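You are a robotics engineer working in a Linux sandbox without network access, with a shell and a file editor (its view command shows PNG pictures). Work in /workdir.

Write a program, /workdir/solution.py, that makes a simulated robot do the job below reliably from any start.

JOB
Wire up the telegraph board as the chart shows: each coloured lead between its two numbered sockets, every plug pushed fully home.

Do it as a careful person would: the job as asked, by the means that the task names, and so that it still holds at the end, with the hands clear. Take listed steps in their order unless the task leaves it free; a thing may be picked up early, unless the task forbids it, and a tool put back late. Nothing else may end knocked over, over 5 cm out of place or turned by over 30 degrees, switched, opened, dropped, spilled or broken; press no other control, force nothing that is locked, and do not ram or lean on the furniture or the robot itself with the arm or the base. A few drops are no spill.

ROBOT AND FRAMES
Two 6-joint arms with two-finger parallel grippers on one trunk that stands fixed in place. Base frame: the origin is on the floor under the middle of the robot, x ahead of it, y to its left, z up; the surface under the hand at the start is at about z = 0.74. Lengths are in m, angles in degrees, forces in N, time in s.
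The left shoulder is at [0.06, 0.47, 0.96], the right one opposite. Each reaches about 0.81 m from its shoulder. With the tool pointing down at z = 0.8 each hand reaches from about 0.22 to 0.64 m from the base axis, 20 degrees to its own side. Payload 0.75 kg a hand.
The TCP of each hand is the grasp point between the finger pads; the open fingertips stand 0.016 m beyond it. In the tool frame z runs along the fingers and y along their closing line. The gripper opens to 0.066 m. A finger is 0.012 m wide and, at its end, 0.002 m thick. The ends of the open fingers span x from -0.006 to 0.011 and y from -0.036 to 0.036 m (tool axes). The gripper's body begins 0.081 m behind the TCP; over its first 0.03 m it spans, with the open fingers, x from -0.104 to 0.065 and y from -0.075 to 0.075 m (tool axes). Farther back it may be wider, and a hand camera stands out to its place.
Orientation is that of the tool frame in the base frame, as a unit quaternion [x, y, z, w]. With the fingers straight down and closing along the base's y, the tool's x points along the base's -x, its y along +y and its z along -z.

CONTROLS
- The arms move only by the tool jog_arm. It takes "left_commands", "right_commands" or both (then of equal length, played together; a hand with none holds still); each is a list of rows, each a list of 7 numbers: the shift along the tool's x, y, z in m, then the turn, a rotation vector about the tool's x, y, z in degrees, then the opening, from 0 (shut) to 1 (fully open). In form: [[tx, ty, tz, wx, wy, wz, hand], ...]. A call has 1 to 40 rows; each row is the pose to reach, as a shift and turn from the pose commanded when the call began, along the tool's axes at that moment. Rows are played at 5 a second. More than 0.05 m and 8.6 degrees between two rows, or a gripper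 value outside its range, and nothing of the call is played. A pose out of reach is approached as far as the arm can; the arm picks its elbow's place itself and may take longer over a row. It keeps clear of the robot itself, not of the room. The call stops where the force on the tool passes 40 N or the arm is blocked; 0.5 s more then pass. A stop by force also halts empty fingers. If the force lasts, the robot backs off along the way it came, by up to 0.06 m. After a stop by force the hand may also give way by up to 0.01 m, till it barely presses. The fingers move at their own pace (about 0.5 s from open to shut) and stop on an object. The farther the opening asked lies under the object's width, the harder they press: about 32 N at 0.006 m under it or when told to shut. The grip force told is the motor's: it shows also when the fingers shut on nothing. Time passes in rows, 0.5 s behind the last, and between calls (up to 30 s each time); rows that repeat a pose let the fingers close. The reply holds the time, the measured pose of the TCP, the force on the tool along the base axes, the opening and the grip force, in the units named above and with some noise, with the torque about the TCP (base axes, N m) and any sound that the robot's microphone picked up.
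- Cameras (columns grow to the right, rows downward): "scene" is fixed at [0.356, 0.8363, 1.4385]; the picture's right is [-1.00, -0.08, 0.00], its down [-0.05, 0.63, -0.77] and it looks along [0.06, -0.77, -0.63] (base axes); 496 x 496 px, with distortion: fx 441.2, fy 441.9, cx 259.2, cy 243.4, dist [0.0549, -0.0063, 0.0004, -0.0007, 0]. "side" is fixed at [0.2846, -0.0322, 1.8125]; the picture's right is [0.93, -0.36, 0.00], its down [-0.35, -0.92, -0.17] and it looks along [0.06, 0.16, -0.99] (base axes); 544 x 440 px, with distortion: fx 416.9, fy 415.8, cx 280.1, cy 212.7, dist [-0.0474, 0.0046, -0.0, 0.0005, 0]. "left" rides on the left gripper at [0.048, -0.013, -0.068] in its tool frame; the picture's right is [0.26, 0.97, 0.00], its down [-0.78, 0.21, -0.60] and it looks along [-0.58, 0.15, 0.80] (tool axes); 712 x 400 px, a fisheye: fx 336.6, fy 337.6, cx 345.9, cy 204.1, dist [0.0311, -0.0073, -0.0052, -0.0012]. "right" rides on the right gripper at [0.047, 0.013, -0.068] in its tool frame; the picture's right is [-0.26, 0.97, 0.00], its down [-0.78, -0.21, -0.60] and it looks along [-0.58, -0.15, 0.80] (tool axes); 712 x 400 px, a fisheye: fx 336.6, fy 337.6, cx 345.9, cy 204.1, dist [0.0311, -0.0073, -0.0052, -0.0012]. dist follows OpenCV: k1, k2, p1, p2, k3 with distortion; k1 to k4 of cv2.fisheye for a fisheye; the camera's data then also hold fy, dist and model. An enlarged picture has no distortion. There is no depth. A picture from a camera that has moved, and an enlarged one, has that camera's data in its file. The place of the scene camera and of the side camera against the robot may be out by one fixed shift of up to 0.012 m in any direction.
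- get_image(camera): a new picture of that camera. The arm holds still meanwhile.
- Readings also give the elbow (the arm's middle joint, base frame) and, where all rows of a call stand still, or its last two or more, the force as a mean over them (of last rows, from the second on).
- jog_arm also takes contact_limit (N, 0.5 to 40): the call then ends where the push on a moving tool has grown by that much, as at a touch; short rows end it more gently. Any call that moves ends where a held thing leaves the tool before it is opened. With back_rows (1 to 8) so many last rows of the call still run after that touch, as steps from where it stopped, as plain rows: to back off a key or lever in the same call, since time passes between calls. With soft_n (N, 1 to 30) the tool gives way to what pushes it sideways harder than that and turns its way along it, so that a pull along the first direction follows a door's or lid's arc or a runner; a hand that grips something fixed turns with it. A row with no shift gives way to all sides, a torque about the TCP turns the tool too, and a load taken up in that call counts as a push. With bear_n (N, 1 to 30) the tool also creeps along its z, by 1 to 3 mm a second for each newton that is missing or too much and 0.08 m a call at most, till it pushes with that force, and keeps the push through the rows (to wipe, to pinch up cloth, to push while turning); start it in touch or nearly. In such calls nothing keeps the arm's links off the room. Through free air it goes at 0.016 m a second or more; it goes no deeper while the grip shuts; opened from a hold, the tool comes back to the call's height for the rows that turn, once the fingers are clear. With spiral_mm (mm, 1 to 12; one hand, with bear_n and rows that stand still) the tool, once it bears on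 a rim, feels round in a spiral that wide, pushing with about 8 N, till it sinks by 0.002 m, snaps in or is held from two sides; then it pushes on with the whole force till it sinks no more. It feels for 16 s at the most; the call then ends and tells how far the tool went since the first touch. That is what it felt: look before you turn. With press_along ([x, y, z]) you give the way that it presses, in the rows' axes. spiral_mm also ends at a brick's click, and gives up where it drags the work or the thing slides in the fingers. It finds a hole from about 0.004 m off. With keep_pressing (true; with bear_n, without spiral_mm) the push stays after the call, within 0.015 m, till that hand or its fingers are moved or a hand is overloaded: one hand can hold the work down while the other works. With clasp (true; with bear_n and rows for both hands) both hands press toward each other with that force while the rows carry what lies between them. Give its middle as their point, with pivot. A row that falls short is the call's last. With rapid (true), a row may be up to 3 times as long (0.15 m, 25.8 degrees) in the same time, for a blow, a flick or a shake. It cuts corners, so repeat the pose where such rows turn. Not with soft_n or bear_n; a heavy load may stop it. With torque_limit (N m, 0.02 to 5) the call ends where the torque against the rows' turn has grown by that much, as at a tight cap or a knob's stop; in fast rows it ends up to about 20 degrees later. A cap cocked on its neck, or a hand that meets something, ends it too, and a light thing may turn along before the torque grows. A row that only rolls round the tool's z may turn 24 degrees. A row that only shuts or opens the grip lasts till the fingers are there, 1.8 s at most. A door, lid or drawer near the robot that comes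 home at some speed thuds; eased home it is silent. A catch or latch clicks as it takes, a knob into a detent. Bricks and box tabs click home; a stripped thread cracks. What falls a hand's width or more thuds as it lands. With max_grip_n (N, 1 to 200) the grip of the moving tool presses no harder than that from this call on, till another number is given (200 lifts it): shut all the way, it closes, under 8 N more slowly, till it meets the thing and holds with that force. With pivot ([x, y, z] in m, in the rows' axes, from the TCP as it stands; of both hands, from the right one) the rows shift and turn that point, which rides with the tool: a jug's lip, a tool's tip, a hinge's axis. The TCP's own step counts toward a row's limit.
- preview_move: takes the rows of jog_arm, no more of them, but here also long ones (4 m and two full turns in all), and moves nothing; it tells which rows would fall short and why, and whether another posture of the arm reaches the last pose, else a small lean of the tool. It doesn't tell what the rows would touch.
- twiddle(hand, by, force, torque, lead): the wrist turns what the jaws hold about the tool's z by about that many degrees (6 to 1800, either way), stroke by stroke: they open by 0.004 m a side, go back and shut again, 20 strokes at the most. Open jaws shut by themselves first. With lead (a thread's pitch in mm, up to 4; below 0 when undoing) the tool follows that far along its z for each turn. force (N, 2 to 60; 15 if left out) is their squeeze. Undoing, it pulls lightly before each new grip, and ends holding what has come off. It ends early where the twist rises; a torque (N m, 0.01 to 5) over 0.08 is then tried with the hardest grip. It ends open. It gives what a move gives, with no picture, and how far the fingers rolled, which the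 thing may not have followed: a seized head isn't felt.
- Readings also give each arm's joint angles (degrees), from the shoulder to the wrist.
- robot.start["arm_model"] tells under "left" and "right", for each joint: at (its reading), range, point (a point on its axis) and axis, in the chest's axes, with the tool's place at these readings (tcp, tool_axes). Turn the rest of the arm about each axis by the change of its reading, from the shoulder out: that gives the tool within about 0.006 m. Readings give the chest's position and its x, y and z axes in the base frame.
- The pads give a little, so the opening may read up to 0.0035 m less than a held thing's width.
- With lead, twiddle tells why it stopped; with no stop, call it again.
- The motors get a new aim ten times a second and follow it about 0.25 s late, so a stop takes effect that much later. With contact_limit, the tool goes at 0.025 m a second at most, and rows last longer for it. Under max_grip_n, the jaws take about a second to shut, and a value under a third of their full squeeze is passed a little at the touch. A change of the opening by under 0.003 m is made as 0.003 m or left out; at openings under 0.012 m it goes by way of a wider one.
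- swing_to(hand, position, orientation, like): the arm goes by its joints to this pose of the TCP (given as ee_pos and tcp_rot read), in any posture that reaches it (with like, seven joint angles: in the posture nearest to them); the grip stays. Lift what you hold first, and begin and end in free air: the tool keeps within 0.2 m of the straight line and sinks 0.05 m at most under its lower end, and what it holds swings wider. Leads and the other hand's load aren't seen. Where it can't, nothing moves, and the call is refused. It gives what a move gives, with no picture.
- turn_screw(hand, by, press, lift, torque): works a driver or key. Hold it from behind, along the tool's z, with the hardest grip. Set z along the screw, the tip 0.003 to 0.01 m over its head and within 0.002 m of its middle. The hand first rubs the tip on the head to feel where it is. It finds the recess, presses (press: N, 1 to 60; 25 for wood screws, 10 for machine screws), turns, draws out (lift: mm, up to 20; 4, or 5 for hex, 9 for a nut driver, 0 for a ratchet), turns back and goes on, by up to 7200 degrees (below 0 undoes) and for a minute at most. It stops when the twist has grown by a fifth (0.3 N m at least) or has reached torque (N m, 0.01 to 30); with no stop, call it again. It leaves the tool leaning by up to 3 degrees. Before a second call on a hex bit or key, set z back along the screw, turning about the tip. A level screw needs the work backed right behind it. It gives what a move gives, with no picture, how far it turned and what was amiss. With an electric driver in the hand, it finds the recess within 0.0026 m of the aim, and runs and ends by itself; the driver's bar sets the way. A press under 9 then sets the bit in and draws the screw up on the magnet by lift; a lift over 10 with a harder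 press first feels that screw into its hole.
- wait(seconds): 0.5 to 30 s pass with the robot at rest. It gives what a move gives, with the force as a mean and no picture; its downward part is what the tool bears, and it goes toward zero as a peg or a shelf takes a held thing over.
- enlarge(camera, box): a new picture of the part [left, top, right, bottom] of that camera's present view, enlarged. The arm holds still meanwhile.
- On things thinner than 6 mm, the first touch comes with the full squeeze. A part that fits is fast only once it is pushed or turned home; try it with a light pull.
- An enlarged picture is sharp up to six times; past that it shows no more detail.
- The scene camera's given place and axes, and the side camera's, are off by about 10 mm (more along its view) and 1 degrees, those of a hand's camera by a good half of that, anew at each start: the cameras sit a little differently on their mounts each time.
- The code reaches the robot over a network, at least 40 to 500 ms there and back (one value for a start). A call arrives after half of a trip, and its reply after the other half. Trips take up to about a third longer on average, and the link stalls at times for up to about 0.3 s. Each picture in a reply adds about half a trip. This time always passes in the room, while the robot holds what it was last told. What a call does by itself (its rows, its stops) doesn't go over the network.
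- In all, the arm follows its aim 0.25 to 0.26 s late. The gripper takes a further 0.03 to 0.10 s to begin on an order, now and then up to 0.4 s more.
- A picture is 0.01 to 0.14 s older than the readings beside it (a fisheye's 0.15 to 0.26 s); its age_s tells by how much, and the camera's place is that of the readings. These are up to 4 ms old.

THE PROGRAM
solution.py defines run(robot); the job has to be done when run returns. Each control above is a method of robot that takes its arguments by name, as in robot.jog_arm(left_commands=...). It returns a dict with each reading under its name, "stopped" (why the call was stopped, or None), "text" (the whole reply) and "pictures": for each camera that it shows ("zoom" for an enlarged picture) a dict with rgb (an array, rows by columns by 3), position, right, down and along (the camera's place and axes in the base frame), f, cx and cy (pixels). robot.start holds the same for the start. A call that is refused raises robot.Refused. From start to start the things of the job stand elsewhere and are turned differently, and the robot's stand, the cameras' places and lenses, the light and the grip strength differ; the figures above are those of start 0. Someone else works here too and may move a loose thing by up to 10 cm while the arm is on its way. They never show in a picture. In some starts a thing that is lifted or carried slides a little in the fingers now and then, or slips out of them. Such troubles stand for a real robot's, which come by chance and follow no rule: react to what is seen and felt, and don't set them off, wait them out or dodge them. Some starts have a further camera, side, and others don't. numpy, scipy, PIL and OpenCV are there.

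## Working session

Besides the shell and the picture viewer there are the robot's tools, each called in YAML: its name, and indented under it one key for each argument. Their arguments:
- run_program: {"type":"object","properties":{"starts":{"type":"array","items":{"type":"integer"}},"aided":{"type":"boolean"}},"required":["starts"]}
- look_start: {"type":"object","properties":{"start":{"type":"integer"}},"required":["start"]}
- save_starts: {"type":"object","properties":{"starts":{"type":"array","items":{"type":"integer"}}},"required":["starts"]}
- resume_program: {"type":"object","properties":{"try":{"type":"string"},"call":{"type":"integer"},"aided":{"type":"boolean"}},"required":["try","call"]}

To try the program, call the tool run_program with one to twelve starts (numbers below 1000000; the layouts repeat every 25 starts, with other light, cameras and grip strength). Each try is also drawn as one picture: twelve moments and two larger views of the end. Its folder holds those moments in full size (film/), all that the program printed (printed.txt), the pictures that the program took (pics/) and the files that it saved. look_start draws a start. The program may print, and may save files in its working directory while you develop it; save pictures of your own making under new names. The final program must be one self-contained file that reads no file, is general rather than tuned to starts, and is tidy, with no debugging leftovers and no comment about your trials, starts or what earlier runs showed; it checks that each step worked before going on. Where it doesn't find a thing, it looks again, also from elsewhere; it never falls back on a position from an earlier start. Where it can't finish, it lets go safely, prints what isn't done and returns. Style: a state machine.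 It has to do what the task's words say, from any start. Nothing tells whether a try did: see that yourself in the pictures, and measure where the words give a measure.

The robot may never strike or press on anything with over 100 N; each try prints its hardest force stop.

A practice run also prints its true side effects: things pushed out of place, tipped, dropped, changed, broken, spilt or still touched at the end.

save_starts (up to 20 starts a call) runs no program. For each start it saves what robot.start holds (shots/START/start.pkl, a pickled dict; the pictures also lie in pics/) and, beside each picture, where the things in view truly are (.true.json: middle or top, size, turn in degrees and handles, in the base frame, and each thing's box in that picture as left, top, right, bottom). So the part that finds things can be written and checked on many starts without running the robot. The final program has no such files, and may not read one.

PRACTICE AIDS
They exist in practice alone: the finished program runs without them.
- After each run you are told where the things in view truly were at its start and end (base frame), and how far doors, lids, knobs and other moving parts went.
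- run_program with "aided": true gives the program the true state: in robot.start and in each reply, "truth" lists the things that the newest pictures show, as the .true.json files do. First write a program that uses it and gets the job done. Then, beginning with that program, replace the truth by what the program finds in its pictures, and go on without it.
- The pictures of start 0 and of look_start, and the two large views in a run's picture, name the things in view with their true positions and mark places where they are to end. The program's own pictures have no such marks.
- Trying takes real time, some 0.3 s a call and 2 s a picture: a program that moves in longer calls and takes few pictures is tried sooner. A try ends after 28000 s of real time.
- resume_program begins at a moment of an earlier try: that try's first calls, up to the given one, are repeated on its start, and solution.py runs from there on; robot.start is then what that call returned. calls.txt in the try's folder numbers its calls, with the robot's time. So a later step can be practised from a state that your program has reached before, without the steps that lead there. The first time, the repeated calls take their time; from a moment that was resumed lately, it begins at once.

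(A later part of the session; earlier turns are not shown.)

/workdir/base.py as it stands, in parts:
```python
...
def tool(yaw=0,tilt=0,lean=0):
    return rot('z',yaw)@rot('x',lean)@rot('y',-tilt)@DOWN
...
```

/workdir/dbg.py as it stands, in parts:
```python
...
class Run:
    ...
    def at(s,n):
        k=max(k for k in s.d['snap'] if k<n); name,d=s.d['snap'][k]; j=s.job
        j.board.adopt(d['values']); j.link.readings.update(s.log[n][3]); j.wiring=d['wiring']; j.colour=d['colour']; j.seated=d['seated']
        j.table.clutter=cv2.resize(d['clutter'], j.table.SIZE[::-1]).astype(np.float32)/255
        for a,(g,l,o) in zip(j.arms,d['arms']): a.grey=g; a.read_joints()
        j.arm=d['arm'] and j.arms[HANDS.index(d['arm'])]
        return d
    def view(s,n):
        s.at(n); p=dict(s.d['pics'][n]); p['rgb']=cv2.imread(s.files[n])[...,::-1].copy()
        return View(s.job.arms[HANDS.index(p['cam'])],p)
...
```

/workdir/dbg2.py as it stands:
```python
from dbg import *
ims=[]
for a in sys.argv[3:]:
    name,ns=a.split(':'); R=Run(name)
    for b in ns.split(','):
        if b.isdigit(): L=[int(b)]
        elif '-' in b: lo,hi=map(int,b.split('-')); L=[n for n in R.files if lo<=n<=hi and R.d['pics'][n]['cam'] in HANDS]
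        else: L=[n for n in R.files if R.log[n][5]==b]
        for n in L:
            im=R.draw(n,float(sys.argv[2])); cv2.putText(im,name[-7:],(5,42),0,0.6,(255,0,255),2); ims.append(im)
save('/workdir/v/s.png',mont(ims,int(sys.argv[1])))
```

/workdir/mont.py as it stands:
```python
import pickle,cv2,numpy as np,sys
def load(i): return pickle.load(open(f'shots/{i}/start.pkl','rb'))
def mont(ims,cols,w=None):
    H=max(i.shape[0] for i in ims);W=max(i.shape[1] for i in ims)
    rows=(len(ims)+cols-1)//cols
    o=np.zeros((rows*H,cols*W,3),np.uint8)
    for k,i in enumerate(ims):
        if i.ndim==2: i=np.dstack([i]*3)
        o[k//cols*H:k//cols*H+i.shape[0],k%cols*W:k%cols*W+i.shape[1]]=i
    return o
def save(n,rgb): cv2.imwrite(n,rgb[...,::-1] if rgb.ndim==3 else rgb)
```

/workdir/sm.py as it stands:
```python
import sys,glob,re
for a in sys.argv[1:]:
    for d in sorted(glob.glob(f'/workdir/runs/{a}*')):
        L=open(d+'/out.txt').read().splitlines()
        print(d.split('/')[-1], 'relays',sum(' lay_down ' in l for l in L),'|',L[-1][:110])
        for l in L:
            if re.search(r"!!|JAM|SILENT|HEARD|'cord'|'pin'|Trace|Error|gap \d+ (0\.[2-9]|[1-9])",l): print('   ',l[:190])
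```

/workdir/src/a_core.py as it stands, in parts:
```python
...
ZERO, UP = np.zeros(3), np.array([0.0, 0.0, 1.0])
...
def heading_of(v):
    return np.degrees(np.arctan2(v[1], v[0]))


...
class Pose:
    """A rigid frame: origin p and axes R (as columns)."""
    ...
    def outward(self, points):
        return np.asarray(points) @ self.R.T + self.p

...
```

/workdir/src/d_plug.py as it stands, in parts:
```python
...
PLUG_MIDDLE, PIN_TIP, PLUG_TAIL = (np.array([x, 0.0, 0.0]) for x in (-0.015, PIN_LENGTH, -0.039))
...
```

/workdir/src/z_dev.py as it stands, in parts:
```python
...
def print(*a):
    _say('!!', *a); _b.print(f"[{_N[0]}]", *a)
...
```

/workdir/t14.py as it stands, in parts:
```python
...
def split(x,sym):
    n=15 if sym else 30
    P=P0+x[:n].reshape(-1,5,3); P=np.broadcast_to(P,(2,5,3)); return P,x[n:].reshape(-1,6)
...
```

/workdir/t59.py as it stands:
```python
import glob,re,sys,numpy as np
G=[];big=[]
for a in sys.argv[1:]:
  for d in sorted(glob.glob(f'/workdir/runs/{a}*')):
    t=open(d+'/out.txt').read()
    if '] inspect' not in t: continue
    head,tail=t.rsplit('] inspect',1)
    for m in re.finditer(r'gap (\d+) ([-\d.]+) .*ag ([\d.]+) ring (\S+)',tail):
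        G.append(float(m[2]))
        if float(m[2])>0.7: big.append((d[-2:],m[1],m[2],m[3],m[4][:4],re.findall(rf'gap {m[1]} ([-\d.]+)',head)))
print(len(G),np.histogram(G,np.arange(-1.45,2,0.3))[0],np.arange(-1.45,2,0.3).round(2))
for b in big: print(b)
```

run_program:
  starts: [122,120,124,114,111,109,104,102,110,117]

```text
start 122: the program ran to its end; ended at 839 s after 549 calls; force stops 0; side effects: none; picture: runs/034_start122/film.png
truly, at the start (base frame, m): red lead middle [0.381, 0.176, 0.743]; red plug middle [0.463, 0.254, 0.746], turned -61.0 degrees; red plug middle [0.491, 0.205, 0.746], turned -61.0 degrees; blue lead middle [0.314, -0.2, 0.743]; blue plug middle [0.419, -0.156, 0.746], turned -81.0 degrees; blue plug middle [0.427, -0.211, 0.746], turned -81.0 degrees; green lead middle [0.373, 0.014, 0.743]; green plug middle [0.471, 0.072, 0.746], turned -73.0 degrees; green plug middle [0.486, 0.018, 0.746], turned -72.0 degrees; yellow lead middle [0.376, 0.312, 0.743]; yellow plug middle [0.446, 0.402, 0.746], turned -52.0 degrees; yellow plug middle [0.48, 0.357, 0.746], turned -52.0 degrees; white lead middle [0.316, -0.066, 0.744]; white plug middle [0.426, -0.039, 0.746], turned -92.0 degrees; white plug middle [0.426, -0.096, 0.746], turned -90.0 degrees
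truly, at the end (base frame, m): red lead middle [0.433, 0.233, 0.755]; red plug middle [0.532, 0.344, 0.776], turned -90.0 degrees; red plug middle [0.532, 0.126, 0.776], turned -90.0 degrees; blue lead middle [0.432, -0.037, 0.758]; blue plug middle [0.532, 0.074, 0.776], turned -90.0 degrees; blue plug middle [0.532, -0.144, 0.776], turned -90.0 degrees; green lead middle [0.425, -0.128, 0.755]; green plug middle [0.532, -0.061, 0.776], turned -90.0 degrees; green plug middle [0.532, -0.196, 0.776], turned -90.0 degrees; yellow lead middle [0.436, 0.097, 0.754]; yellow plug middle [0.532, 0.209, 0.776], turned -90.0 degrees; yellow plug middle [0.532, -0.009, 0.776], turned -91.0 degrees; white lead middle [0.427, 0.33, 0.754]; white plug middle [0.532, 0.396, 0.776], turned -90.0 degrees; white plug middle [0.532, 0.261, 0.776], turned -90.0 degrees

start 120: the program ran to its end; ended at 796 s after 559 calls; force stops 0; side effects: none; picture: runs/034_start120/film.png
truly, at the start (base frame, m): red lead middle [0.329, 0.271, 0.744]; red plug middle [0.439, 0.24, 0.746], turned -121.0 degrees; red plug middle [0.41, 0.193, 0.746], turned -121.0 degrees; blue lead middle [0.394, -0.145, 0.743]; blue plug middle [0.498, -0.19, 0.746], turned -128.0 degrees; blue plug middle [0.464, -0.234, 0.746], turned -128.0 degrees; green lead middle [0.356, 0.157, 0.743]; green plug middle [0.469, 0.145, 0.746], turned -110.0 degrees; green plug middle [0.45, 0.093, 0.746], turned -110.0 degrees; yellow lead middle [0.273, 0.315, 0.741]; yellow plug middle [0.386, 0.327, 0.746], turned -99.0 degrees; yellow plug middle [0.377, 0.272, 0.747], turned -98.0 degrees; white lead middle [0.361, -0.008, 0.743]; white plug middle [0.474, -0.003, 0.746], turned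 -102.0 degrees; white plug middle [0.462, -0.058, 0.746], turned -102.0 degrees
truly, at the end (base frame, m): red lead middle [0.432, 0.232, 0.758]; red plug middle [0.532, 0.344, 0.776], turned -90.0 degrees; red plug middle [0.532, 0.126, 0.776], turned -90.0 degrees; blue lead middle [0.433, -0.044, 0.756]; blue plug middle [0.532, 0.074, 0.776], turned -90.0 degrees; blue plug middle [0.532, -0.144, 0.776], turned -90.0 degrees; green lead middle [0.439, -0.096, 0.769]; green plug middle [0.532, -0.196, 0.776], turned -90.0 degrees; green plug middle [0.532, -0.061, 0.776], turned 90.0 degrees; yellow lead middle [0.433, 0.099, 0.756]; yellow plug middle [0.532, 0.209, 0.776], turned -90.0 degrees; yellow plug middle [0.532, -0.009, 0.776], turned -90.0 degrees; white lead middle [0.423, 0.33, 0.756]; white plug middle [0.531, 0.396, 0.776], turned -90.0 degrees; white plug middle [0.532, 0.261, 0.776], turned -90.0 degrees

start 124: the program ran to its end; ended at 899 s after 556 calls; force stops 0; side effects: none; picture: runs/034_start124/film.png
truly, at the start (base frame, m): red lead middle [0.389, 0.307, 0.743]; red plug middle [0.502, 0.316, 0.746], turned -100.0 degrees; red plug middle [0.492, 0.26, 0.746], turned -100.0 degrees; blue lead middle [0.319, -0.255, 0.743]; blue plug middle [0.388, -0.165, 0.746], turned -52.0 degrees; blue plug middle [0.422, -0.209, 0.746], turned -52.0 degrees; green lead middle [0.329, 0.157, 0.743]; green plug middle [0.442, 0.15, 0.746], turned -108.0 degrees; green plug middle [0.425, 0.097, 0.746], turned -108.0 degrees; yellow lead middle [0.34, 0.466, 0.743]; yellow plug middle [0.453, 0.455, 0.746], turned -110.0 degrees; yellow plug middle [0.434, 0.402, 0.746], turned -110.0 degrees; white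 lead middle [0.332, -0.017, 0.743]; white plug middle [0.445, -0.017, 0.746], turned -105.0 degrees; white plug middle [0.431, -0.071, 0.746], turned -105.0 degrees
truly, at the end (base frame, m): red lead middle [0.437, 0.249, 0.766]; red plug middle [0.532, 0.126, 0.776], turned -90.0 degrees; red plug middle [0.532, 0.344, 0.776], turned 90.0 degrees; blue lead middle [0.432, -0.035, 0.756]; blue plug middle [0.532, 0.074, 0.776], turned -90.0 degrees; blue plug middle [0.532, -0.144, 0.776], turned -90.0 degrees; green lead middle [0.425, -0.129, 0.755]; green plug middle [0.532, -0.061, 0.776], turned -90.0 degrees; green plug middle [0.532, -0.196, 0.776], turned -90.0 degrees; yellow lead middle [0.433, 0.102, 0.755]; yellow plug middle [0.532, 0.209, 0.776], turned -90.0 degrees; yellow plug middle [0.532, -0.009, 0.776], turned -91.0 degrees; white lead middle [0.425, 0.327, 0.756]; white plug middle [0.532, 0.396, 0.776], turned -90.0 degrees; white plug middle [0.532, 0.261, 0.776], turned -90.0 degrees

start 114: the program ran to its end; ended at 675 s after 495 calls; force stops 0; side effects: none; picture: runs/034_start114/film.png
truly, at the start (base frame, m): red lead middle [0.307, 0.317, 0.743]; red plug middle [0.418, 0.327, 0.747], turned -100.0 degrees; red plug middle [0.411, 0.271, 0.746], turned -99.0 degrees; blue lead middle [0.327, -0.185, 0.743]; blue plug middle [0.439, -0.167, 0.746], turned -95.0 degrees; blue plug middle [0.434, -0.222, 0.746], turned -95.0 degrees; green lead middle [0.286, 0.159, 0.743]; green plug middle [0.39, 0.205, 0.746], turned -81.0 degrees; green plug middle [0.399, 0.15, 0.746], turned -81.0 degrees; yellow lead middle [0.328, 0.389, 0.744]; yellow plug middle [0.439, 0.415, 0.746], turned -92.0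 degrees; yellow plug middle [0.437, 0.359, 0.746], turned -92.0 degrees; white lead middle [0.329, -0.022, 0.743]; white plug middle [0.442, -0.019, 0.746], turned -102.0 degrees; white plug middle [0.43, -0.073, 0.746], turned -102.0 degrees
truly, at the end (base frame, m): red lead middle [0.382, 0.284, 0.756]; red plug middle [0.482, 0.394, 0.776], turned -90.0 degrees; red plug middle [0.482, 0.176, 0.776], turned -90.0 degrees; blue lead middle [0.382, 0.013, 0.756]; blue plug middle [0.482, 0.124, 0.776], turned -90.0 degrees; blue plug middle [0.482, -0.094, 0.776], turned -90.0 degrees; green lead middle [0.375, -0.077, 0.755]; green plug middle [0.482, -0.011, 0.776], turned -90.0 degrees; green plug middle [0.482, -0.146, 0.776], turned -90.0 degrees; yellow lead middle [0.383, 0.151, 0.756]; yellow plug middle [0.482, 0.259, 0.776], turned -90.0 degrees; yellow plug middle [0.482, 0.041, 0.776], turned -90.0 degrees; white lead middle [0.374, 0.38, 0.756]; white plug middle [0.481, 0.446, 0.776], turned -90.0 degrees; white plug middle [0.482, 0.311, 0.776], turned -90.0 degrees

start 111: the program ran to its end; ended at 787 s after 553 calls; force stops 0; side effects: none; picture: runs/034_start111/film.png
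truly, at the start (base frame, m): red lead middle [0.347, 0.21, 0.743]; red plug middle [0.438, 0.278, 0.746], turned -67.0 degrees; red plug middle [0.459, 0.226, 0.746], turned -67.0 degrees; blue lead middle [0.257, -0.193, 0.739]; blue plug middle [0.365, -0.16, 0.746], turned -87.0 degrees; blue plug middle [0.368, -0.215, 0.746], turned -87.0 degrees; green lead middle [0.367, 0.091, 0.743]; green plug middle [0.464, 0.148, 0.746], turned -72.0 degrees; green plug middle [0.481, 0.095, 0.746], turned -72.0 degrees; yellow lead middle [0.359, 0.416, 0.743]; yellow plug middle [0.464, 0.374, 0.746], turned -127.0 degrees; yellow plug middle [0.431, 0.329, 0.746], turned -127.0 degrees; white lead middle [0.323, -0.024, 0.743]; white plug middle [0.437, -0.033, 0.746], turned -108.0 degrees; white plug middle [0.418, -0.086, 0.746], turned -110.0 degrees
truly, at the end (base frame, m): red lead middle [0.432, 0.234, 0.758]; red plug middle [0.532, 0.344, 0.776], turned -90.0 degrees; red plug middle [0.532, 0.126, 0.776], turned -90.0 degrees; blue lead middle [0.432, -0.038, 0.757]; blue plug middle [0.532, 0.074, 0.776], turned -90.0 degrees; blue plug middle [0.532, -0.144, 0.776], turned -90.0 degrees; green lead middle [0.425, -0.126, 0.756]; green plug middle [0.532, -0.061, 0.776], turned -90.0 degrees; green plug middle [0.532, -0.196, 0.776], turned -90.0 degrees; yellow lead middle [0.434, 0.099, 0.755]; yellow plug middle [0.532, 0.209, 0.776], turned -90.0 degrees; yellow plug middle [0.532, -0.009, 0.776], turned -90.0 degrees; white lead middle [0.424, 0.332, 0.757]; white plug middle [0.532, 0.396, 0.776], turned -90.0 degrees; white plug middle [0.532, 0.261, 0.776], turned -90.0 degrees

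start 109: the program ran to its end; ended at 918 s after 601 calls; force stops 0; side effects: none; picture: runs/034_start109/film.png
truly, at the start (base frame, m): red lead middle [0.369, 0.28, 0.744]; red plug middle [0.48, 0.257, 0.746], turned -116.0 degrees; red plug middle [0.455, 0.207, 0.747], turned -117.0 degrees; blue lead middle [0.295, -0.203, 0.742]; blue plug middle [0.388, -0.166, 0.746], turned -88.0 degrees; blue plug middle [0.422, -0.231, 0.746], turned -93.0 degrees; green lead middle [0.362, 0.178, 0.743]; green plug middle [0.469, 0.141, 0.746], turned -125.0 degrees; green plug middle [0.437, 0.095, 0.746], turned -124.0 degrees; yellow lead middle [0.333, 0.398, 0.743]; yellow plug middle [0.446, 0.397, 0.746], turned -105.0 degrees; yellow plug middle [0.432, 0.343, 0.746], turned -105.0 degrees; white lead middle [0.289, -0.084, 0.742]; white plug middle [0.387, -0.009, 0.746], turned -59.0 degrees; white plug middle [0.391, -0.066, 0.746], turned -64.0 degrees
truly, at the end (base frame, m): red lead middle [0.433, 0.23, 0.756]; red plug middle [0.532, 0.344, 0.776], turned -90.0 degrees; red plug middle [0.532, 0.126, 0.776], turned -89.0 degrees; blue lead middle [0.433, -0.046, 0.756]; blue plug middle [0.532, 0.074, 0.776], turned -90.0 degrees; blue plug middle [0.532, -0.144, 0.776], turned -90.0 degrees; green lead middle [0.438, -0.097, 0.769]; green plug middle [0.532, -0.196, 0.776], turned -90.0 degrees; green plug middle [0.532, -0.061, 0.776], turned 90.0 degrees; yellow lead middle [0.433, 0.097, 0.757]; yellow plug middle [0.532, 0.209, 0.776], turned -89.0 degrees; yellow plug middle [0.532, -0.009, 0.776], turned -90.0 degrees; white lead middle [0.431, 0.333, 0.754]; white plug middle [0.532, 0.396, 0.776], turned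 -90.0 degrees; white plug middle [0.532, 0.261, 0.776], turned -90.0 degrees

start 104: the program ran to its end; ended at 784 s after 511 calls; force stops 0; side effects: none; picture: runs/034_start104/film.png
truly, at the start (base frame, m): red lead middle [0.365, 0.317, 0.744]; red plug middle [0.478, 0.325, 0.746], turned -100.0 degrees; red plug middle [0.468, 0.27, 0.746], turned -101.0 degrees; blue lead middle [0.274, -0.079, 0.743]; blue plug middle [0.387, -0.081, 0.747], turned -105.0 degrees; blue plug middle [0.373, -0.135, 0.746], turned -105.0 degrees; green lead middle [0.33, 0.097, 0.743]; green plug middle [0.432, 0.146, 0.746], turned -78.0 degrees; green plug middle [0.443, 0.091, 0.746], turned -78.0 degrees; yellow lead middle [0.336, 0.384, 0.743]; yellow plug middle [0.424, 0.455, 0.746], turned -65.0 degrees; yellow plug middle [0.448, 0.405, 0.747], turned -66.0 degrees; white lead middle [0.322, -0.017, 0.743]; white plug middle [0.417, 0.045, 0.746], turned -71.0 degrees; white plug middle [0.435, -0.008, 0.746], turned -71.0 degrees
truly, at the end (base frame, m): red lead middle [0.433, 0.283, 0.757]; red plug middle [0.532, 0.394, 0.776], turned -90.0 degrees; red plug middle [0.532, 0.176, 0.776], turned -90.0 degrees; blue lead middle [0.432, 0.012, 0.756]; blue plug middle [0.532, 0.124, 0.776], turned -90.0 degrees; blue plug middle [0.532, -0.094, 0.776], turned -90.0 degrees; green lead middle [0.425, -0.081, 0.755]; green plug middle [0.532, -0.011, 0.776], turned -90.0 degrees; green plug middle [0.532, -0.146, 0.776], turned -90.0 degrees; yellow lead middle [0.433, 0.152, 0.756]; yellow plug middle [0.532, 0.259, 0.776], turned -90.0 degrees; yellow plug middle [0.532, 0.041, 0.776], turned -90.0 degrees; white lead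 middle [0.425, 0.382, 0.754]; white plug middle [0.532, 0.446, 0.776], turned -90.0 degrees; white plug middle [0.532, 0.311, 0.776], turned -90.0 degrees

start 102: the program ran to its end; ended at 1270 s after 777 calls; force stops 0; side effects: none; picture: runs/034_start102/film.png
truly, at the start (base frame, m): red lead middle [0.388, 0.266, 0.743]; red plug middle [0.492, 0.31, 0.746], turned -81.0 degrees; red plug middle [0.5, 0.255, 0.746], turned -81.0 degrees; blue lead middle [0.374, -0.238, 0.744]; blue plug middle [0.471, -0.179, 0.747], turned -74.0 degrees; blue plug middle [0.489, -0.233, 0.746], turned -73.0 degrees; green lead middle [0.379, 0.126, 0.743]; green plug middle [0.492, 0.119, 0.746], turned -108.0 degrees; green plug middle [0.476, 0.066, 0.746], turned -108.0 degrees; yellow lead middle [0.238, 0.385, 0.732]; yellow plug middle [0.35, 0.385, 0.747], turned -104.0 degrees; yellow plug middle [0.336, 0.332, 0.746], turned -104.0 degrees; white lead middle [0.382, -0.138, 0.743]; white plug middle [0.469, -0.067, 0.746], turned -65.0 degrees; white plug middle [0.493, -0.118, 0.746], turned -65.0 degrees
truly, at the end (base frame, m): red lead middle [0.439, 0.252, 0.764]; red plug middle [0.532, 0.126, 0.776], turned -90.0 degrees; red plug middle [0.532, 0.344, 0.776], turned 91.0 degrees; blue lead middle [0.433, -0.037, 0.755]; blue plug middle [0.532, 0.074, 0.776], turned -90.0 degrees; blue plug middle [0.532, -0.144, 0.776], turned -90.0 degrees; green lead middle [0.43, -0.113, 0.776]; green plug middle [0.532, -0.196, 0.776], turned -90.0 degrees; green plug middle [0.532, -0.061, 0.776], turned 90.0 degrees; yellow lead middle [0.433, 0.1, 0.756]; yellow plug middle [0.532, 0.209, 0.776], turned -90.0 degrees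; yellow plug middle [0.532, -0.009, 0.776], turned -91.0 degrees; white lead middle [0.482, 0.341, 0.774]; white plug middle [0.532, 0.261, 0.776], turned 90.0 degrees; white plug middle [0.532, 0.396, 0.776], turned -90.0 degrees
[206] pick_up: the plug is not under the hand
[216] pick_up: the plug is not under the hand
[227] pick_up: the hand does not get in line with the plug
[238] pick_up: the hand does not get in line with the plug
[291] pick_up: the hand does not get in line with the plug

start 110: the program ran to its end; ended at 1218 s after 745 calls; force stops 0; side effects: none; picture: runs/034_start110/film.png
truly, at the start (base frame, m): red lead middle [0.368, 0.16, 0.743]; red plug middle [0.451, 0.237, 0.746], turned -61.0 degrees; red plug middle [0.478, 0.188, 0.746], turned -61.0 degrees; blue lead middle [0.38, -0.21, 0.743]; blue plug middle [0.461, -0.13, 0.746], turned -60.0 degrees; blue plug middle [0.49, -0.179, 0.746], turned -60.0 degrees; green lead middle [0.336, 0.094, 0.744]; green plug middle [0.442, 0.133, 0.746], turned -85.0 degrees; green plug middle [0.448, 0.077, 0.746], turned -85.0 degrees; yellow lead middle [0.33, 0.432, 0.743]; yellow plug middle [0.439, 0.398, 0.746], turned -122.0 degrees; yellow plug middle [0.409, 0.35, 0.746], turned -122.0 degrees; white lead middle [0.309, -0.067, 0.743]; white plug middle [0.409, -0.013, 0.746], turned -76.0 degrees; white plug middle [0.422, -0.068, 0.746], turned -76.0 degrees
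truly, at the end (base frame, m): red lead middle [0.431, 0.234, 0.758]; red plug middle [0.532, 0.344, 0.776], turned -90.0 degrees; red plug middle [0.532, 0.126, 0.776], turned -90.0 degrees; blue lead middle [0.433, -0.029, 0.764]; blue plug middle [0.532, -0.144, 0.776], turned -90.0 degrees; blue plug middle [0.532, 0.074, 0.776], turned 90.0 degrees; green lead middle [0.433, -0.124, 0.766]; green plug middle [0.532, -0.196, 0.776], turned 90.0 degrees; green plug middle [0.532, -0.061, 0.776], turned -90.0 degrees; yellow lead middle [0.438, 0.089, 0.766]; yellow plug middle [0.532, -0.009, 0.776], turned 90.0 degrees; yellow plug middle [0.532, 0.209, 0.776], turned -90.0 degrees; white lead middle [0.424, 0.33, 0.757]; white plug middle [0.532, 0.396, 0.776], turned -90.0 degrees; white plug middle [0.532, 0.261, 0.776], turned -90.0 degrees
[263] pick_up: no hand can take the plug as it lies
[306] pick_up: the hand does not get in line with the plug
[317] pick_up: the hand does not get in line with the plug
[324] pick_up: the plug is not under the hand
[336] pick_up: the plug is not under the hand
[487] find_plug: no blue plug was found within reach
[500] pick_up: the hand does not get in line with the plug

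start 117: the program ran to its end; ended at 938 s after 575 calls; force stops 0; side effects: none; picture: runs/034_start117/film.png
truly, at the start (base frame, m): red lead middle [0.313, 0.255, 0.744]; red plug middle [0.426, 0.259, 0.746], turned -102.0 degrees; red plug middle [0.414, 0.204, 0.747], turned -102.0 degrees; blue lead middle [0.37, -0.162, 0.743]; blue plug middle [0.474, -0.207, 0.746], turned -128.0 degrees; blue plug middle [0.44, -0.251, 0.746], turned -128.0 degrees; green lead middle [0.366, 0.206, 0.743]; green plug middle [0.479, 0.196, 0.746], turned -109.0 degrees; green plug middle [0.461, 0.143, 0.746], turned -109.0 degrees; yellow lead middle [0.285, 0.388, 0.742]; yellow plug middle [0.394, 0.42, 0.746], turned -88.0 degrees; yellow plug middle [0.396, 0.364, 0.746], turned -88.0 degrees; white lead middle [0.379, 0.072, 0.743]; white plug middle [0.489, 0.045, 0.746], turned -118.0 degrees; white plug middle [0.463, -0.005, 0.746], turned -118.0 degrees
truly, at the end (base frame, m): red lead middle [0.432, 0.233, 0.758]; red plug middle [0.532, 0.344, 0.776], turned -90.0 degrees; red plug middle [0.532, 0.126, 0.776], turned -90.0 degrees; blue lead middle [0.432, -0.041, 0.757]; blue plug middle [0.532, 0.074, 0.776], turned -90.0 degrees; blue plug middle [0.532, -0.144, 0.776], turned -90.0 degrees; green lead middle [0.425, -0.126, 0.755]; green plug middle [0.532, -0.061, 0.776], turned -90.0 degrees; green plug middle [0.532, -0.196, 0.776], turned -90.0 degrees; yellow lead middle [0.433, 0.101, 0.756]; yellow plug middle [0.532, 0.209, 0.776], turned -90.0 degrees; yellow plug middle [0.532, -0.009, 0.776], turned -91.0 degrees; white lead middle [0.424, 0.33, 0.756]; white plug middle [0.531, 0.396, 0.776], turned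 -90.0 degrees; white plug middle [0.532, 0.261, 0.776], turned -90.0 degrees
```

```bash
cd /workdir && python3 sm.py 034 | cut -c1-170; python3 t59.py 034
```

```text
034_start102 relays 5 | [777] cpu 156.536163675 home [1, 2, 3, 4, 5, 6, 7, 8, 9, 10] t 1270.1
    [206] !! pick_up: the plug is not under the hand
    [216] !! pick_up: the plug is not under the hand
    [227] !! pick_up: the hand does not get in line with the plug
    [238] !! pick_up: the hand does not get in line with the plug
    [291] !! pick_up: the hand does not get in line with the plug
    [454]   gap 5 0.3 . ag 1.0 ring [-0.   0.3 -0.2]
    [465]   push 5 IN SILENT n 0 3 ring [-0.   0.3 -0.2] entry [13.1 -0.3 -0.2] idle 5.0 13.1/16 13.3/21 13.5/27 
    [480] !! put back
    [543]   push 2 IN SILENT n 7 14 ring [ 0.   0.2 -0. ] entry [-1.7 -0.1  0.3] idle 6.0 4.6/12 6.0/5 7.8/11 9.4/13 10.4/20 11.2/21 12.4/20 12.3/30 12.4/27 12.7/25 12.9/
    [548]   gap 2 1.6 . ag 1.0 ring [-0.   0.2 -0.2]
    [567]   push 2 IN SILENT n 0 11 ring [-0.   0.2 -0.2] entry [11.8  0.3  0.1] idle 6.0 11.8/14 11.9/22 12.8/22 12.3/28 12.5/27 12.6/22 12.9/28 12.9/32 14.2/30 13.7/34 
    [571]   gap 2 1.5 . ag 0.98 ring [0.  0.2 0. ]
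    [589]   push 2 IN SILENT n 0 11 ring [0.  0.2 0. ] entry [11.7  0.5  0. ] idle 6.0 11.7/14 11.8/20 12.7/24 12.2/28 12.2/26 12.4/23 12.5/31 12.6/32 13.4/31 13.3/36 13.
    [593]   gap 2 1.6 . ag 1.0 ring [-0.   0.3 -0. ]
    [612]   push 2 IN SILENT n 0 12 ring [-0.   0.3 -0. ] entry [11.6 -0.2  0. ] idle 6.0 11.6/11 11.8/19 12.7/25 12.1/29 12.4/24 12.7/25 13.0/29 13.6/31 15.6/31 16.0/31 
    [616]   gap 2 1.5 . ag 0.99 ring [-0.   0.3  0. ]
    [618]   gap 2 1.5 . ag 0.99 ring [-0.   0.1  0. ]
034_start104 relays 1 | [511] cpu 100.96969570600001 home [1, 2, 3, 4, 5, 6, 7, 8, 9, 10] t 784.3
    [61] order !! ('white', 'green', 'blue', 'red', 'yellow') [3, 2, 2, 2, 2]
    [365]   grasp ('pin', 0.012) w 0.0019 off [27.7  1.3  3.2] plug dz -0.7 open 13.7
034_start109 relays 3 | [601] cpu 113.023160984 home [1, 2, 3, 4, 5, 6, 7, 8, 9, 10] t 917.8
    [57] order !! ('white', 'green', 'blue', 'red', 'yellow') [2, 2, 2, 2, 2]
    [451] !! put back
    [536]   gap 4 0.2 . ag 1.0 ring [ 0.   0.2 -0.1]
    [546]   push 4 IN SILENT n 0 3 ring [ 0.   0.2 -0.1] entry [13.3 -0.6 -0.1] idle 7.0 13.3/14 13.6/18 14.1/25 
    [560]   gap 5 0.4 . ag 1.0 ring [0.  0.3 0.3]
    [562]   gap 5 0.4 . ag 1.0 ring [-0.   0.1 -0.3]
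    [575]   push 5 IN SILENT n 0 3 ring [-0.   0.1 -0.3] entry [13.3 -0.4 -0.4] idle 7.0 13.3/6 13.3/15 14.0/25 
034_start110 relays 4 | [745] cpu 186.02968465 home [1, 2, 3, 4, 5, 6, 7, 8, 9, 10] t 1217.5
    [211]   grasp ('cord', -0.04) w 0.0123 off [-19.5   0.2  21.6] plug dz 1.7 open 17.9
    [263] !! pick_up: no hand can take the plug as it lies
    [284]   grasp ('pin', 0.012) w 0.0021 off [25.3 -1.2 -1. ] plug dz 0.3 open 9.5
    [306] !! pick_up: the hand does not get in line with the plug
    [317] !! pick_up: the hand does not get in line with the plug
    [324] !! pick_up: the plug is not under the hand
    [336] !! pick_up: the plug is not under the hand
    [487] !! find_plug: no blue plug was found within reach
    [500] !! pick_up: the hand does not get in line with the plug
    [515]   grasp ('cord', -0.04) w 0.0009 off [-22.5  -0.2  19. ] plug dz 1.1 open 17.9
    [604]   gap 7 1.1 . ag 1.0 ring [-0.  -0.1 -0.3]
    [614]   push 7 IN SILENT n 0 3 ring [-0.  -0.1 -0.3] entry [12.3  0.2  0.1] idle 7.0 12.3/14 12.5/20 13.7/25 
    [634] HEARD pop
    [707]   gap 1 0.3 . ag 0.99 ring [-0.   0.1 -0.2]
    [709]   gap 1 0.3 . ag 0.99 ring [-0.   0.2 -0.1]
    [719]   push 1 IN SILENT n 0 3 ring [-0.   0.2 -0.1] entry [13.1 -0.2  0.1] idle 6.0 13.1/12 13.6/18 14.0/25 
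034_start111 relays 3 | [553] cpu 126.162765201 home [1, 2, 3, 4, 5, 6, 7, 8, 9, 10] t 786.9
    [107]   grasp ('pin', 0.012) w 0.002 off [27.7 -0.3  2.3] plug dz 3.7 open 14.1
    [385]   gap 4 0.8 . ag 1.0 ring [-0.   0.1 -0.4]
    [396]   push 4 IN SILENT n 0 3 ring [-0.   0.1 -0.4] entry [12.6 -0.4 -0.2] idle 7.0 12.6/18 13.4/19 13.5/29 
    [410]   grasp ('pin', 0.012) w 0.002 off [29.   2.1 -2.2] plug dz 4.3 open 13.8
034_start114 relays 1 | [495] cpu 93.376097942 home [1, 2, 3, 4, 5, 6, 7, 8, 9, 10] t 675.2
    [57] order !! ('white', 'green', 'blue', 'red', 'yellow') [2, 2, 2, 2, 2]
    [388]   grasp ('cord', -0.04) w 0.0011 off [-23.2  -2.   22.2] plug dz 0.5 open 11.4
034_start117 relays 2 | [575] cpu 102.539327989 home [1, 2, 3, 4, 5, 6, 7, 8, 9, 10] t 937.9
    [248]   gap 8 0.4 . ag 1.0 ring [-0.  -0.2 -0. ]
    [259]   push 8 IN SILENT n 0 3 ring [-0.  -0.2 -0. ] entry [14.1  0.6  0. ] idle 6.0 14.1/19 14.2/22 14.3/18 
    [528]   push 2 JAM SILENT n 3 4 ring [ 0.  -0.1  0.1] entry [0.7 0.8 9.9] idle 1.0 -2.3/6 0.7/8 0.8/8 0.9/12 0.9/22 
034_start120 relays 3 | [559] cpu 117.526862786 home [1, 2, 3, 4, 5, 6, 7, 8, 9, 10] t 796.3
    [108]   grasp ('pin', 0.012) w 0.0019 off [30.  -0.4  3.6] plug dz 0.5 open 13.8
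034_start122 relays 1 | [549] cpu 109.81609979699999 home [1, 2, 3, 4, 5, 6, 7, 8, 9, 10] t 838.8
    [339]   push 4 IN SILENT n 7 6 ring [ 0.   0.3 -0.1] entry [-0.3 -0.8  0.2] idle 5.0 1.1/11 4.4/9 4.9/10 8.4/12 9.6/18 9.7/22 14.2/17 
    [344]   gap 4 2.8 . ag 0.99 ring [-0.   0.1 -0.3]
    [413] !! put back
    [465]   push 2 IN SILENT n 8 5 ring [ 0.   0.1 -0.1] entry [-0.1 -0.8  1. ] idle 7.0 3.5/11 4.6/10 8.4/14 8.6/18 8.8/20 14.2/18 
    [470]   gap 2 4.6 . ag 1.0 ring [-0.   0.2 -0. ]
034_start124 relays 2 | [556] cpu 109.446937693 home [1, 2, 3, 4, 5, 6, 7, 8, 9, 10] t 898.5
    [212]   gap 10 0.9 . ag 1.0 ring [-0.  -0.  -0.5]
    [222]   push 10 IN SILENT n 0 3 ring [-0.  -0.  -0.5] entry [12.5  0.5  0. ] idle 7.0 12.5/16 12.7/21 13.5/26 
    [398]   grasp ('cord', -0.04) w 0.0006 off [-18.4   0.1  22.5] plug dz 4.3 open 17.8
    [440]   gap 7 0.3 . ag 1.0 ring [-0.   0.9 -0.2]
    [452]   push 7 IN SILENT n 0 3 ring [-0.   0.9 -0.2] entry [13.4  0.3 -0.2] idle 4.0 13.4/17 13.7/19 14.5/18 
100 [ 0  0 19 70  9  2  0  0  0  0  0] [-1.45 -1.15 -0.85 -0.55 -0.25  0.05  0.35  0.65  0.95  1.25  1.55  1.85]
```

```bash
cd /workdir && awk -F'[][]' '$2>=190 && $2<=330' runs/034_start102/out.txt | cut -c1-130; echo; awk -F'[][]' '$2>=240 && $2<=345 || $2>=470 && $2<=520' runs/034_start110/out.txt | cut -c1-130
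```

```text
[191] lay_down green l (28, 0, 0) [486. 123. 746.] h-17 -> [370. -19. 745.] h0 cost 1.0
[204] pick_up green r (22, 0, 0) [397. -23. 745.] h10 -> 10 cost 0.0
[206] !! pick_up: the plug is not under the hand
[206] recover
[211] pick_up green r (22, 0, 0) [372. -23. 745.] h-6 -> 10 cost 0.0
[216] !! pick_up: the plug is not under the hand
[216] recover
[221] pick_up green r (22, 0, 0) [369. -23. 746.] h-8 -> 10 cost 0.0
[227] !! pick_up: the hand does not get in line with the plug
[227] recover
[232] pick_up green r (22, 0, 0) [371. -23. 746.] h-8 -> 10 cost 0.0
[238] !! pick_up: the hand does not get in line with the plug
[238] recover
[243] pick_up blue r (28, -5, 0) [ 484. -233.  745.] h17 -> 9 cost 1.1
[251]   grasp ('body', np.float64(-0.0145)) w 0.012 off [ 5.1 -0.8 13.7] plug dz 0.5 open 28.1
[253]   hold [ 5.1 13.4] p28.1 -> [ 5.2 12.3] p28.8 ag 0.91/1
[253] draw_free
[262]   hold [ 5.2 12.3] p28.8 -> [ 5.3 12. ] p29.3 ag 0.99/1
[278]   push 9 IN snap n 7 7 ring [-0.  -0.4  0.4] entry [-1.1 -0.1  0.3] idle 6.0 2.8/10 3.4/12 4.5/15 7.9/18 8.5/19 11.8/14 12.9
[282]   gap 9 -0.5 . ag 0.99 ring [-0.   0.2 -0.7]
[284] pick_up blue l (22, -5, 0) [401.  17. 745.] h47 -> 6 cost 1.3
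[291] !! pick_up: the hand does not get in line with the plug
[291] recover
[294] pick_up blue l (22, -5, 0) [401.  17. 745.] h46 -> 6 cost 1.2
[305]   grasp ('body', np.float64(-0.0145)) w 0.012 off [ 2.4  2.1 15.1] plug dz -0.9 open 27.8
[307]   hold [ 2.8 14.7] p22.2 -> [ 2.  11.2] p31.8 ag 0.75/6
[311]   hold [ 2.  11.2] p31.8 -> [2.7 9.5] p35.7 ag 0.91/1
[328]   push 6 IN snap n 8 8 ring [0.  0.  0.2] entry [ 0.1  0.6 -0.1] idle 4.0 4.4/14 5.0/9 7.4/11 9.3/17 9.3/11 9.6/15 12.8/14 1

[249]   push 10 IN snap n 7 7 ring [ 0.   0.6 -0.1] entry [ 0.3 -0.2  0.2] idle 7.0 4.4/7 5.3/12 6.6/14 9.9/16 10.8/18 13.8/18 15.
[253]   gap 10 -0.6 . ag 0.99 ring [ 0.  -0.4  0.7]
[257] pick_up blue r (28, 0, 0) [ 487. -179.  748.] h30 -> 9 cost 0.8
[259] pick_up blue r (35, -15, 180) [ 492. -176.  748.] h-153 -> [371. -17. 748.] h-30 cost 7.1
[261] pick_up blue r (28, 0, 0) [ 487. -178.  748.] h31 -> 9 cost 0.7
[263] !! pick_up: no hand can take the plug as it lies
[263] recover
[268] pick_up blue r (28, 0, 0) [ 487. -179.  748.] h31 -> 9 cost 0.8
[270] pick_up blue r (35, -15, 180) [ 491. -176.  749.] h-153 -> [371. -17. 748.] h-30 cost 7.1
[272] pick_up blue r (28, 0, 0) [ 487. -178.  748.] h31 -> 9 cost 0.7
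[274] pick_up blue r (35, -15, 0) [ 490. -176.  750.] h26 -> [431. -97. 748.] h0 cost 4.6
[284]   grasp ('pin', 0.012) w 0.0021 off [25.3 -1.2 -1. ] plug dz 0.3 open 9.5
[285] lay_down blue r (35, -15, 0) [ 487. -178.  749.] h30 -> [ 411. -117.  748.] h0 cost 2.4
[300] pick_up yellow l (18, 0, 0) [431. 405. 748.] h-31 -> 4 cost 0.7
[306] !! pick_up: the hand does not get in line with the plug
[306] recover
[311] pick_up yellow l (18, 0, 0) [432. 405. 748.] h-31 -> 4 cost 0.7
[317] !! pick_up: the hand does not get in line with the plug
[317] recover
[322] pick_up yellow l (18, 0, 0) [432. 405. 748.] h-32 -> 4 cost 0.7
[324] !! pick_up: the plug is not under the hand
[324] recover
[329] pick_up yellow l (18, 0, 0) [431. 405. 748.] h-31 -> 4 cost 0.8
[336] !! pick_up: the plug is not under the hand
[336] recover
[341] pick_up red l (22, 0, 0) [470. 189. 748.] h23 -> 5 cost 0.0
[487] !! find_plug: no blue plug was found within reach
[487] recover
[493] pick_up yellow l (18, 0, 0) [432. 405. 748.] h-32 -> 4 cost 0.7
[500] !! pick_up: the hand does not get in line with the plug
[500] recover
[505] pick_up yellow l (18, 0, 0) [431. 405. 748.] h-32 -> 4 cost 0.7
[515]   grasp ('cord', -0.04) w 0.0009 off [-22.5  -0.2  19. ] plug dz 1.1 open 17.9
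[516] lay_down yellow l (18, 0, 0) [431. 405. 749.] h-31 -> [449. 244. 748.] h0 cost 0.5
```

```bash
cd /workdir && python3 dbg2.py 6 0.375 034_start102:205-206,213-216,222-227,285-291 && cp v/s.png v/s1.png && python3 dbg2.py 6 0.375 034_start110:258-263,301-306,324,330-336 && cp v/s.png v/s2.png
```

```text
(no output)
```

View /workdir/v/s1.png

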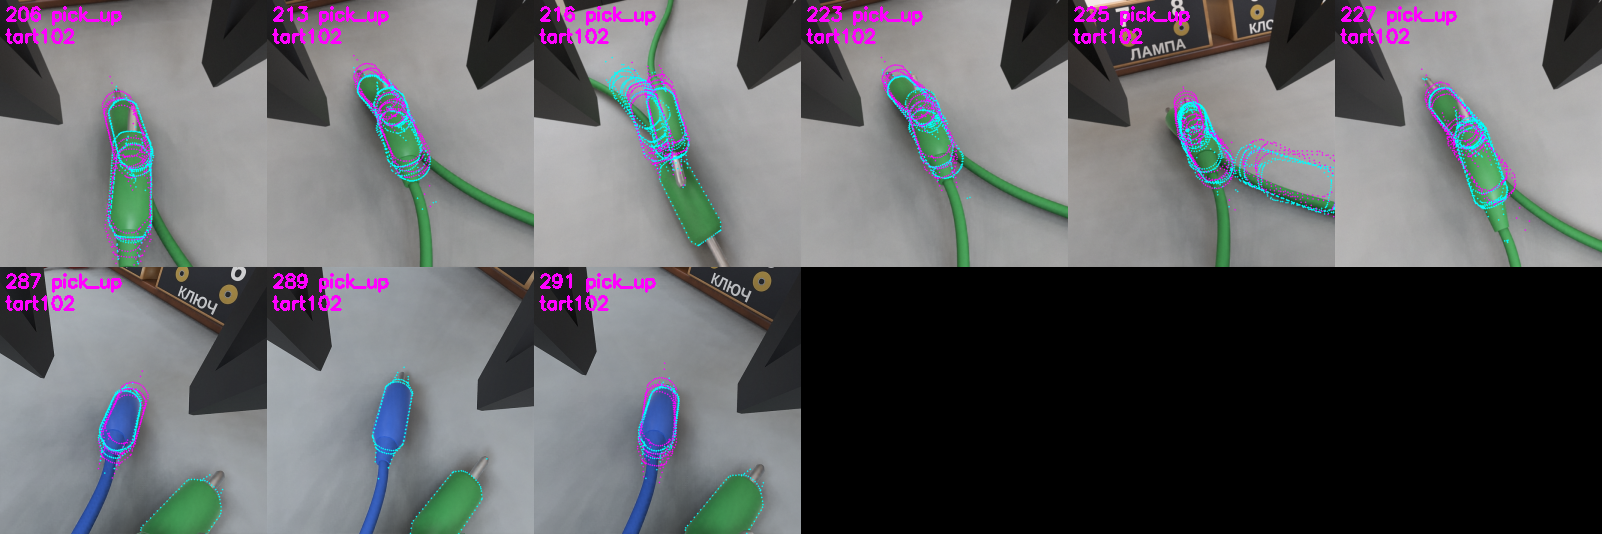

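View /workdir/v/s2.png

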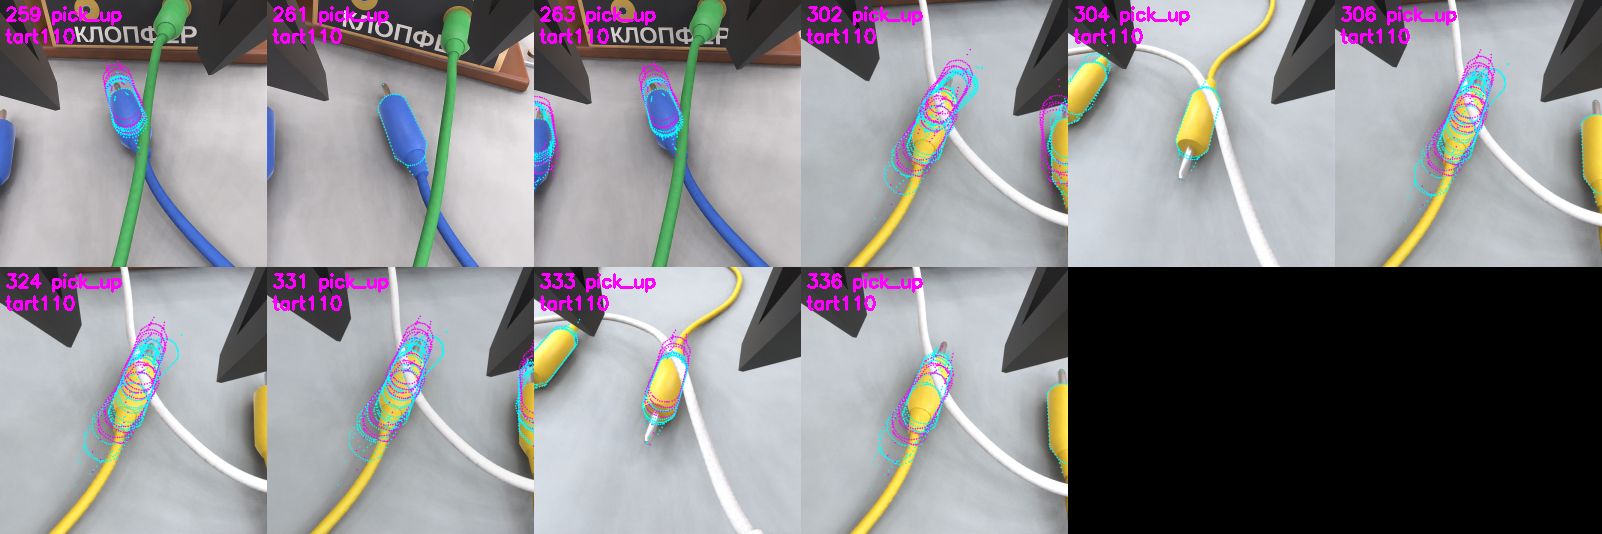

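```bash
cd /workdir && cat > t65.py <<'EOF'
from dbg import *
for a in sys.argv[1:]:
    name,ns=a.split(':'); R=Run(name)
    for n in map(int,ns.split(',')):
        v=R.view(n); d=R.at(n); j=R.job
        print(n,d['colour'],'hand heading',round(heading_of(np.cross(v.tool.R[:,1],UP)),1))
        for kind,colour,g,r,ag in R.notes[n]:
            if colour==d['colour']:
                P=Pose(*r); print('   ',kind,(1000*P.outward(PLUG_MIDDLE)).round(1),round(heading_of(P.R[:,0]),1),'pitch',round(np.degrees(np.arcsin(P.R[2,0])),1),round(ag,2))
EOF
python3 t65.py 034_start102:287,289,291 034_start110:259,302,324
```

```text
287 blue hand heading 46.9
    lying [401.2  18.5 745.3] 42.7 pitch -0.1 0.62
    lying [401.3  18.5 745.2] 43.0 pitch -0.1 0.62
    lying [403.1  20.2 745.4] -137.4 pitch 0.0 0.5
    propped [399.2  16.7 750.2] 42.3 pitch -14.8 1.0
    propped [399.2  16.7 750.2] 42.3 pitch -14.8 1.0
    propped [399.2  16.7 750.1] 42.3 pitch -14.8 1.0
    propped [399.2  16.7 750.1] 42.3 pitch -14.8 1.0
289 blue hand heading 42.2
    lying [401.3  18.4 744.3] 42.8 pitch -0.2 0.82
    lying [401.2  18.4 744.4] 42.8 pitch -0.2 0.81
    lying [401.8  18.9 745.1] -137.5 pitch 0.1 0.6
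291 blue hand heading 43.0
    lying [401.   18.2 745.3] 43.4 pitch -0.0 0.59
    lying [401.   18.2 745.3] 43.4 pitch -0.0 0.59
    lying [402.2  19.5 745.1] -137.1 pitch 0.1 0.49
    propped [398.8  16.7 750.3] 42.2 pitch -15.2 1.0
    propped [398.8  16.7 750.3] 42.2 pitch -15.2 1.0
    propped [398.8  16.7 750.4] 42.3 pitch -15.3 1.0
    propped [398.8  16.7 750.4] 42.3 pitch -15.3 1.0
259 blue hand heading 30.4
    lying [ 496.4 -173.3  748.2] 24.4 pitch 0.0 0.34
    lying [ 497.9 -172.7  748.1] 25.7 pitch 0.0 0.36
    lying [ 495.6 -173.5  748.1] -151.3 pitch 0.0 0.42
    propped [ 498.2 -172.5  745.8] -152.4 pitch 0.2 0.42
    propped [ 500.2 -171.4  746. ] -152.2 pitch -0.6 0.39
    propped [ 491.7 -175.7  748.1] -152.7 pitch 14.6 0.63
    propped [ 501.8 -170.5  745.9] -152.4 pitch -0.7 0.36
302 yellow hand heading -31.2
    lying [422.5 411.7 748.3] 133.7 pitch 0.0 0.22
    lying [416.6 415.9 748.3] 138.2 pitch -0.0 0.22
    lying [422.7 411.6 748.3] -46.5 pitch -0.0 0.18
    propped [427.3 406.9 749.8] 147.6 pitch -5.3 0.45
    propped [429.4 405.6 750. ] 147.4 pitch -6.0 0.47
    propped [427.9 406.6 749.4] 148.0 pitch -2.7 0.5
    propped [431.1 404.7 749.4] 148.2 pitch -1.4 0.53
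    lying [413.6 348.3 748.3] -46.1 pitch -0.0 0.28
    lying [415.  345.3 748.3] -52.0 pitch 0.0 0.29
    lying [412.7 348.5 748.3] 133.4 pitch -0.0 0.21
    propped [406.9 354.  748.3] -31.7 pitch 0.0 0.42
    propped [402.3 356.9 748.6] -31.8 pitch -0.7 1.0
    propped [413.4 348.6 748.3] -45.7 pitch 0.0 0.28
    propped [402.3 356.9 748.7] -31.8 pitch -0.8 1.0
    lying [442.7 394.4 748.3] -51.3 pitch 0.0 0.15
    lying [442.8 393.7 748.3] -53.3 pitch 0.0 0.17
    lying [442.7 396.7 748.3] 141.5 pitch 0.0 0.12
    propped [443.7 393.  748.2] -53.6 pitch 0.3 0.16
    propped [443.3 394.7 748.2] -49.1 pitch -0.0 0.15
    propped [443.  394.2 748.3] -50.9 pitch -0.0 0.15
    propped [440.9 397.6 748.5] -45.2 pitch 0.5 0.16
324 yellow hand heading -31.3
    lying [422.2 412.1 748.3] 133.6 pitch 0.0 0.22
    lying [416.7 416.  748.3] 137.9 pitch 0.0 0.22
    lying [417.1 416.5 748.3] -43.1 pitch -0.0 0.22
    propped [427.4 407.  749.6] 147.6 pitch -5.0 0.44
    propped [429.  406.  749.6] 147.7 pitch -4.3 0.42
    propped [428.1 406.7 749.1] 148.2 pitch -1.4 0.48
    propped [430.8 405.  749.3] 148.2 pitch -1.9 0.52
    lying [442.2 394.4 748.3] -51.7 pitch 0.0 0.16
    lying [442.4 394.3 748.3] -51.9 pitch 0.0 0.17
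    lying [440.7 399.  748.5] 147.9 pitch 0.0 0.29
    propped [434.3 402.8 749.3] 148.8 pitch 1.8 0.39
    propped [436.5 401.5 749.4] 149.0 pitch 2.3 0.33
    propped [435.7 401.9 749.3] 148.8 pitch 1.9 0.36
    propped [440.2 399.2 749.1] 148.6 pitch 2.1 0.28
```

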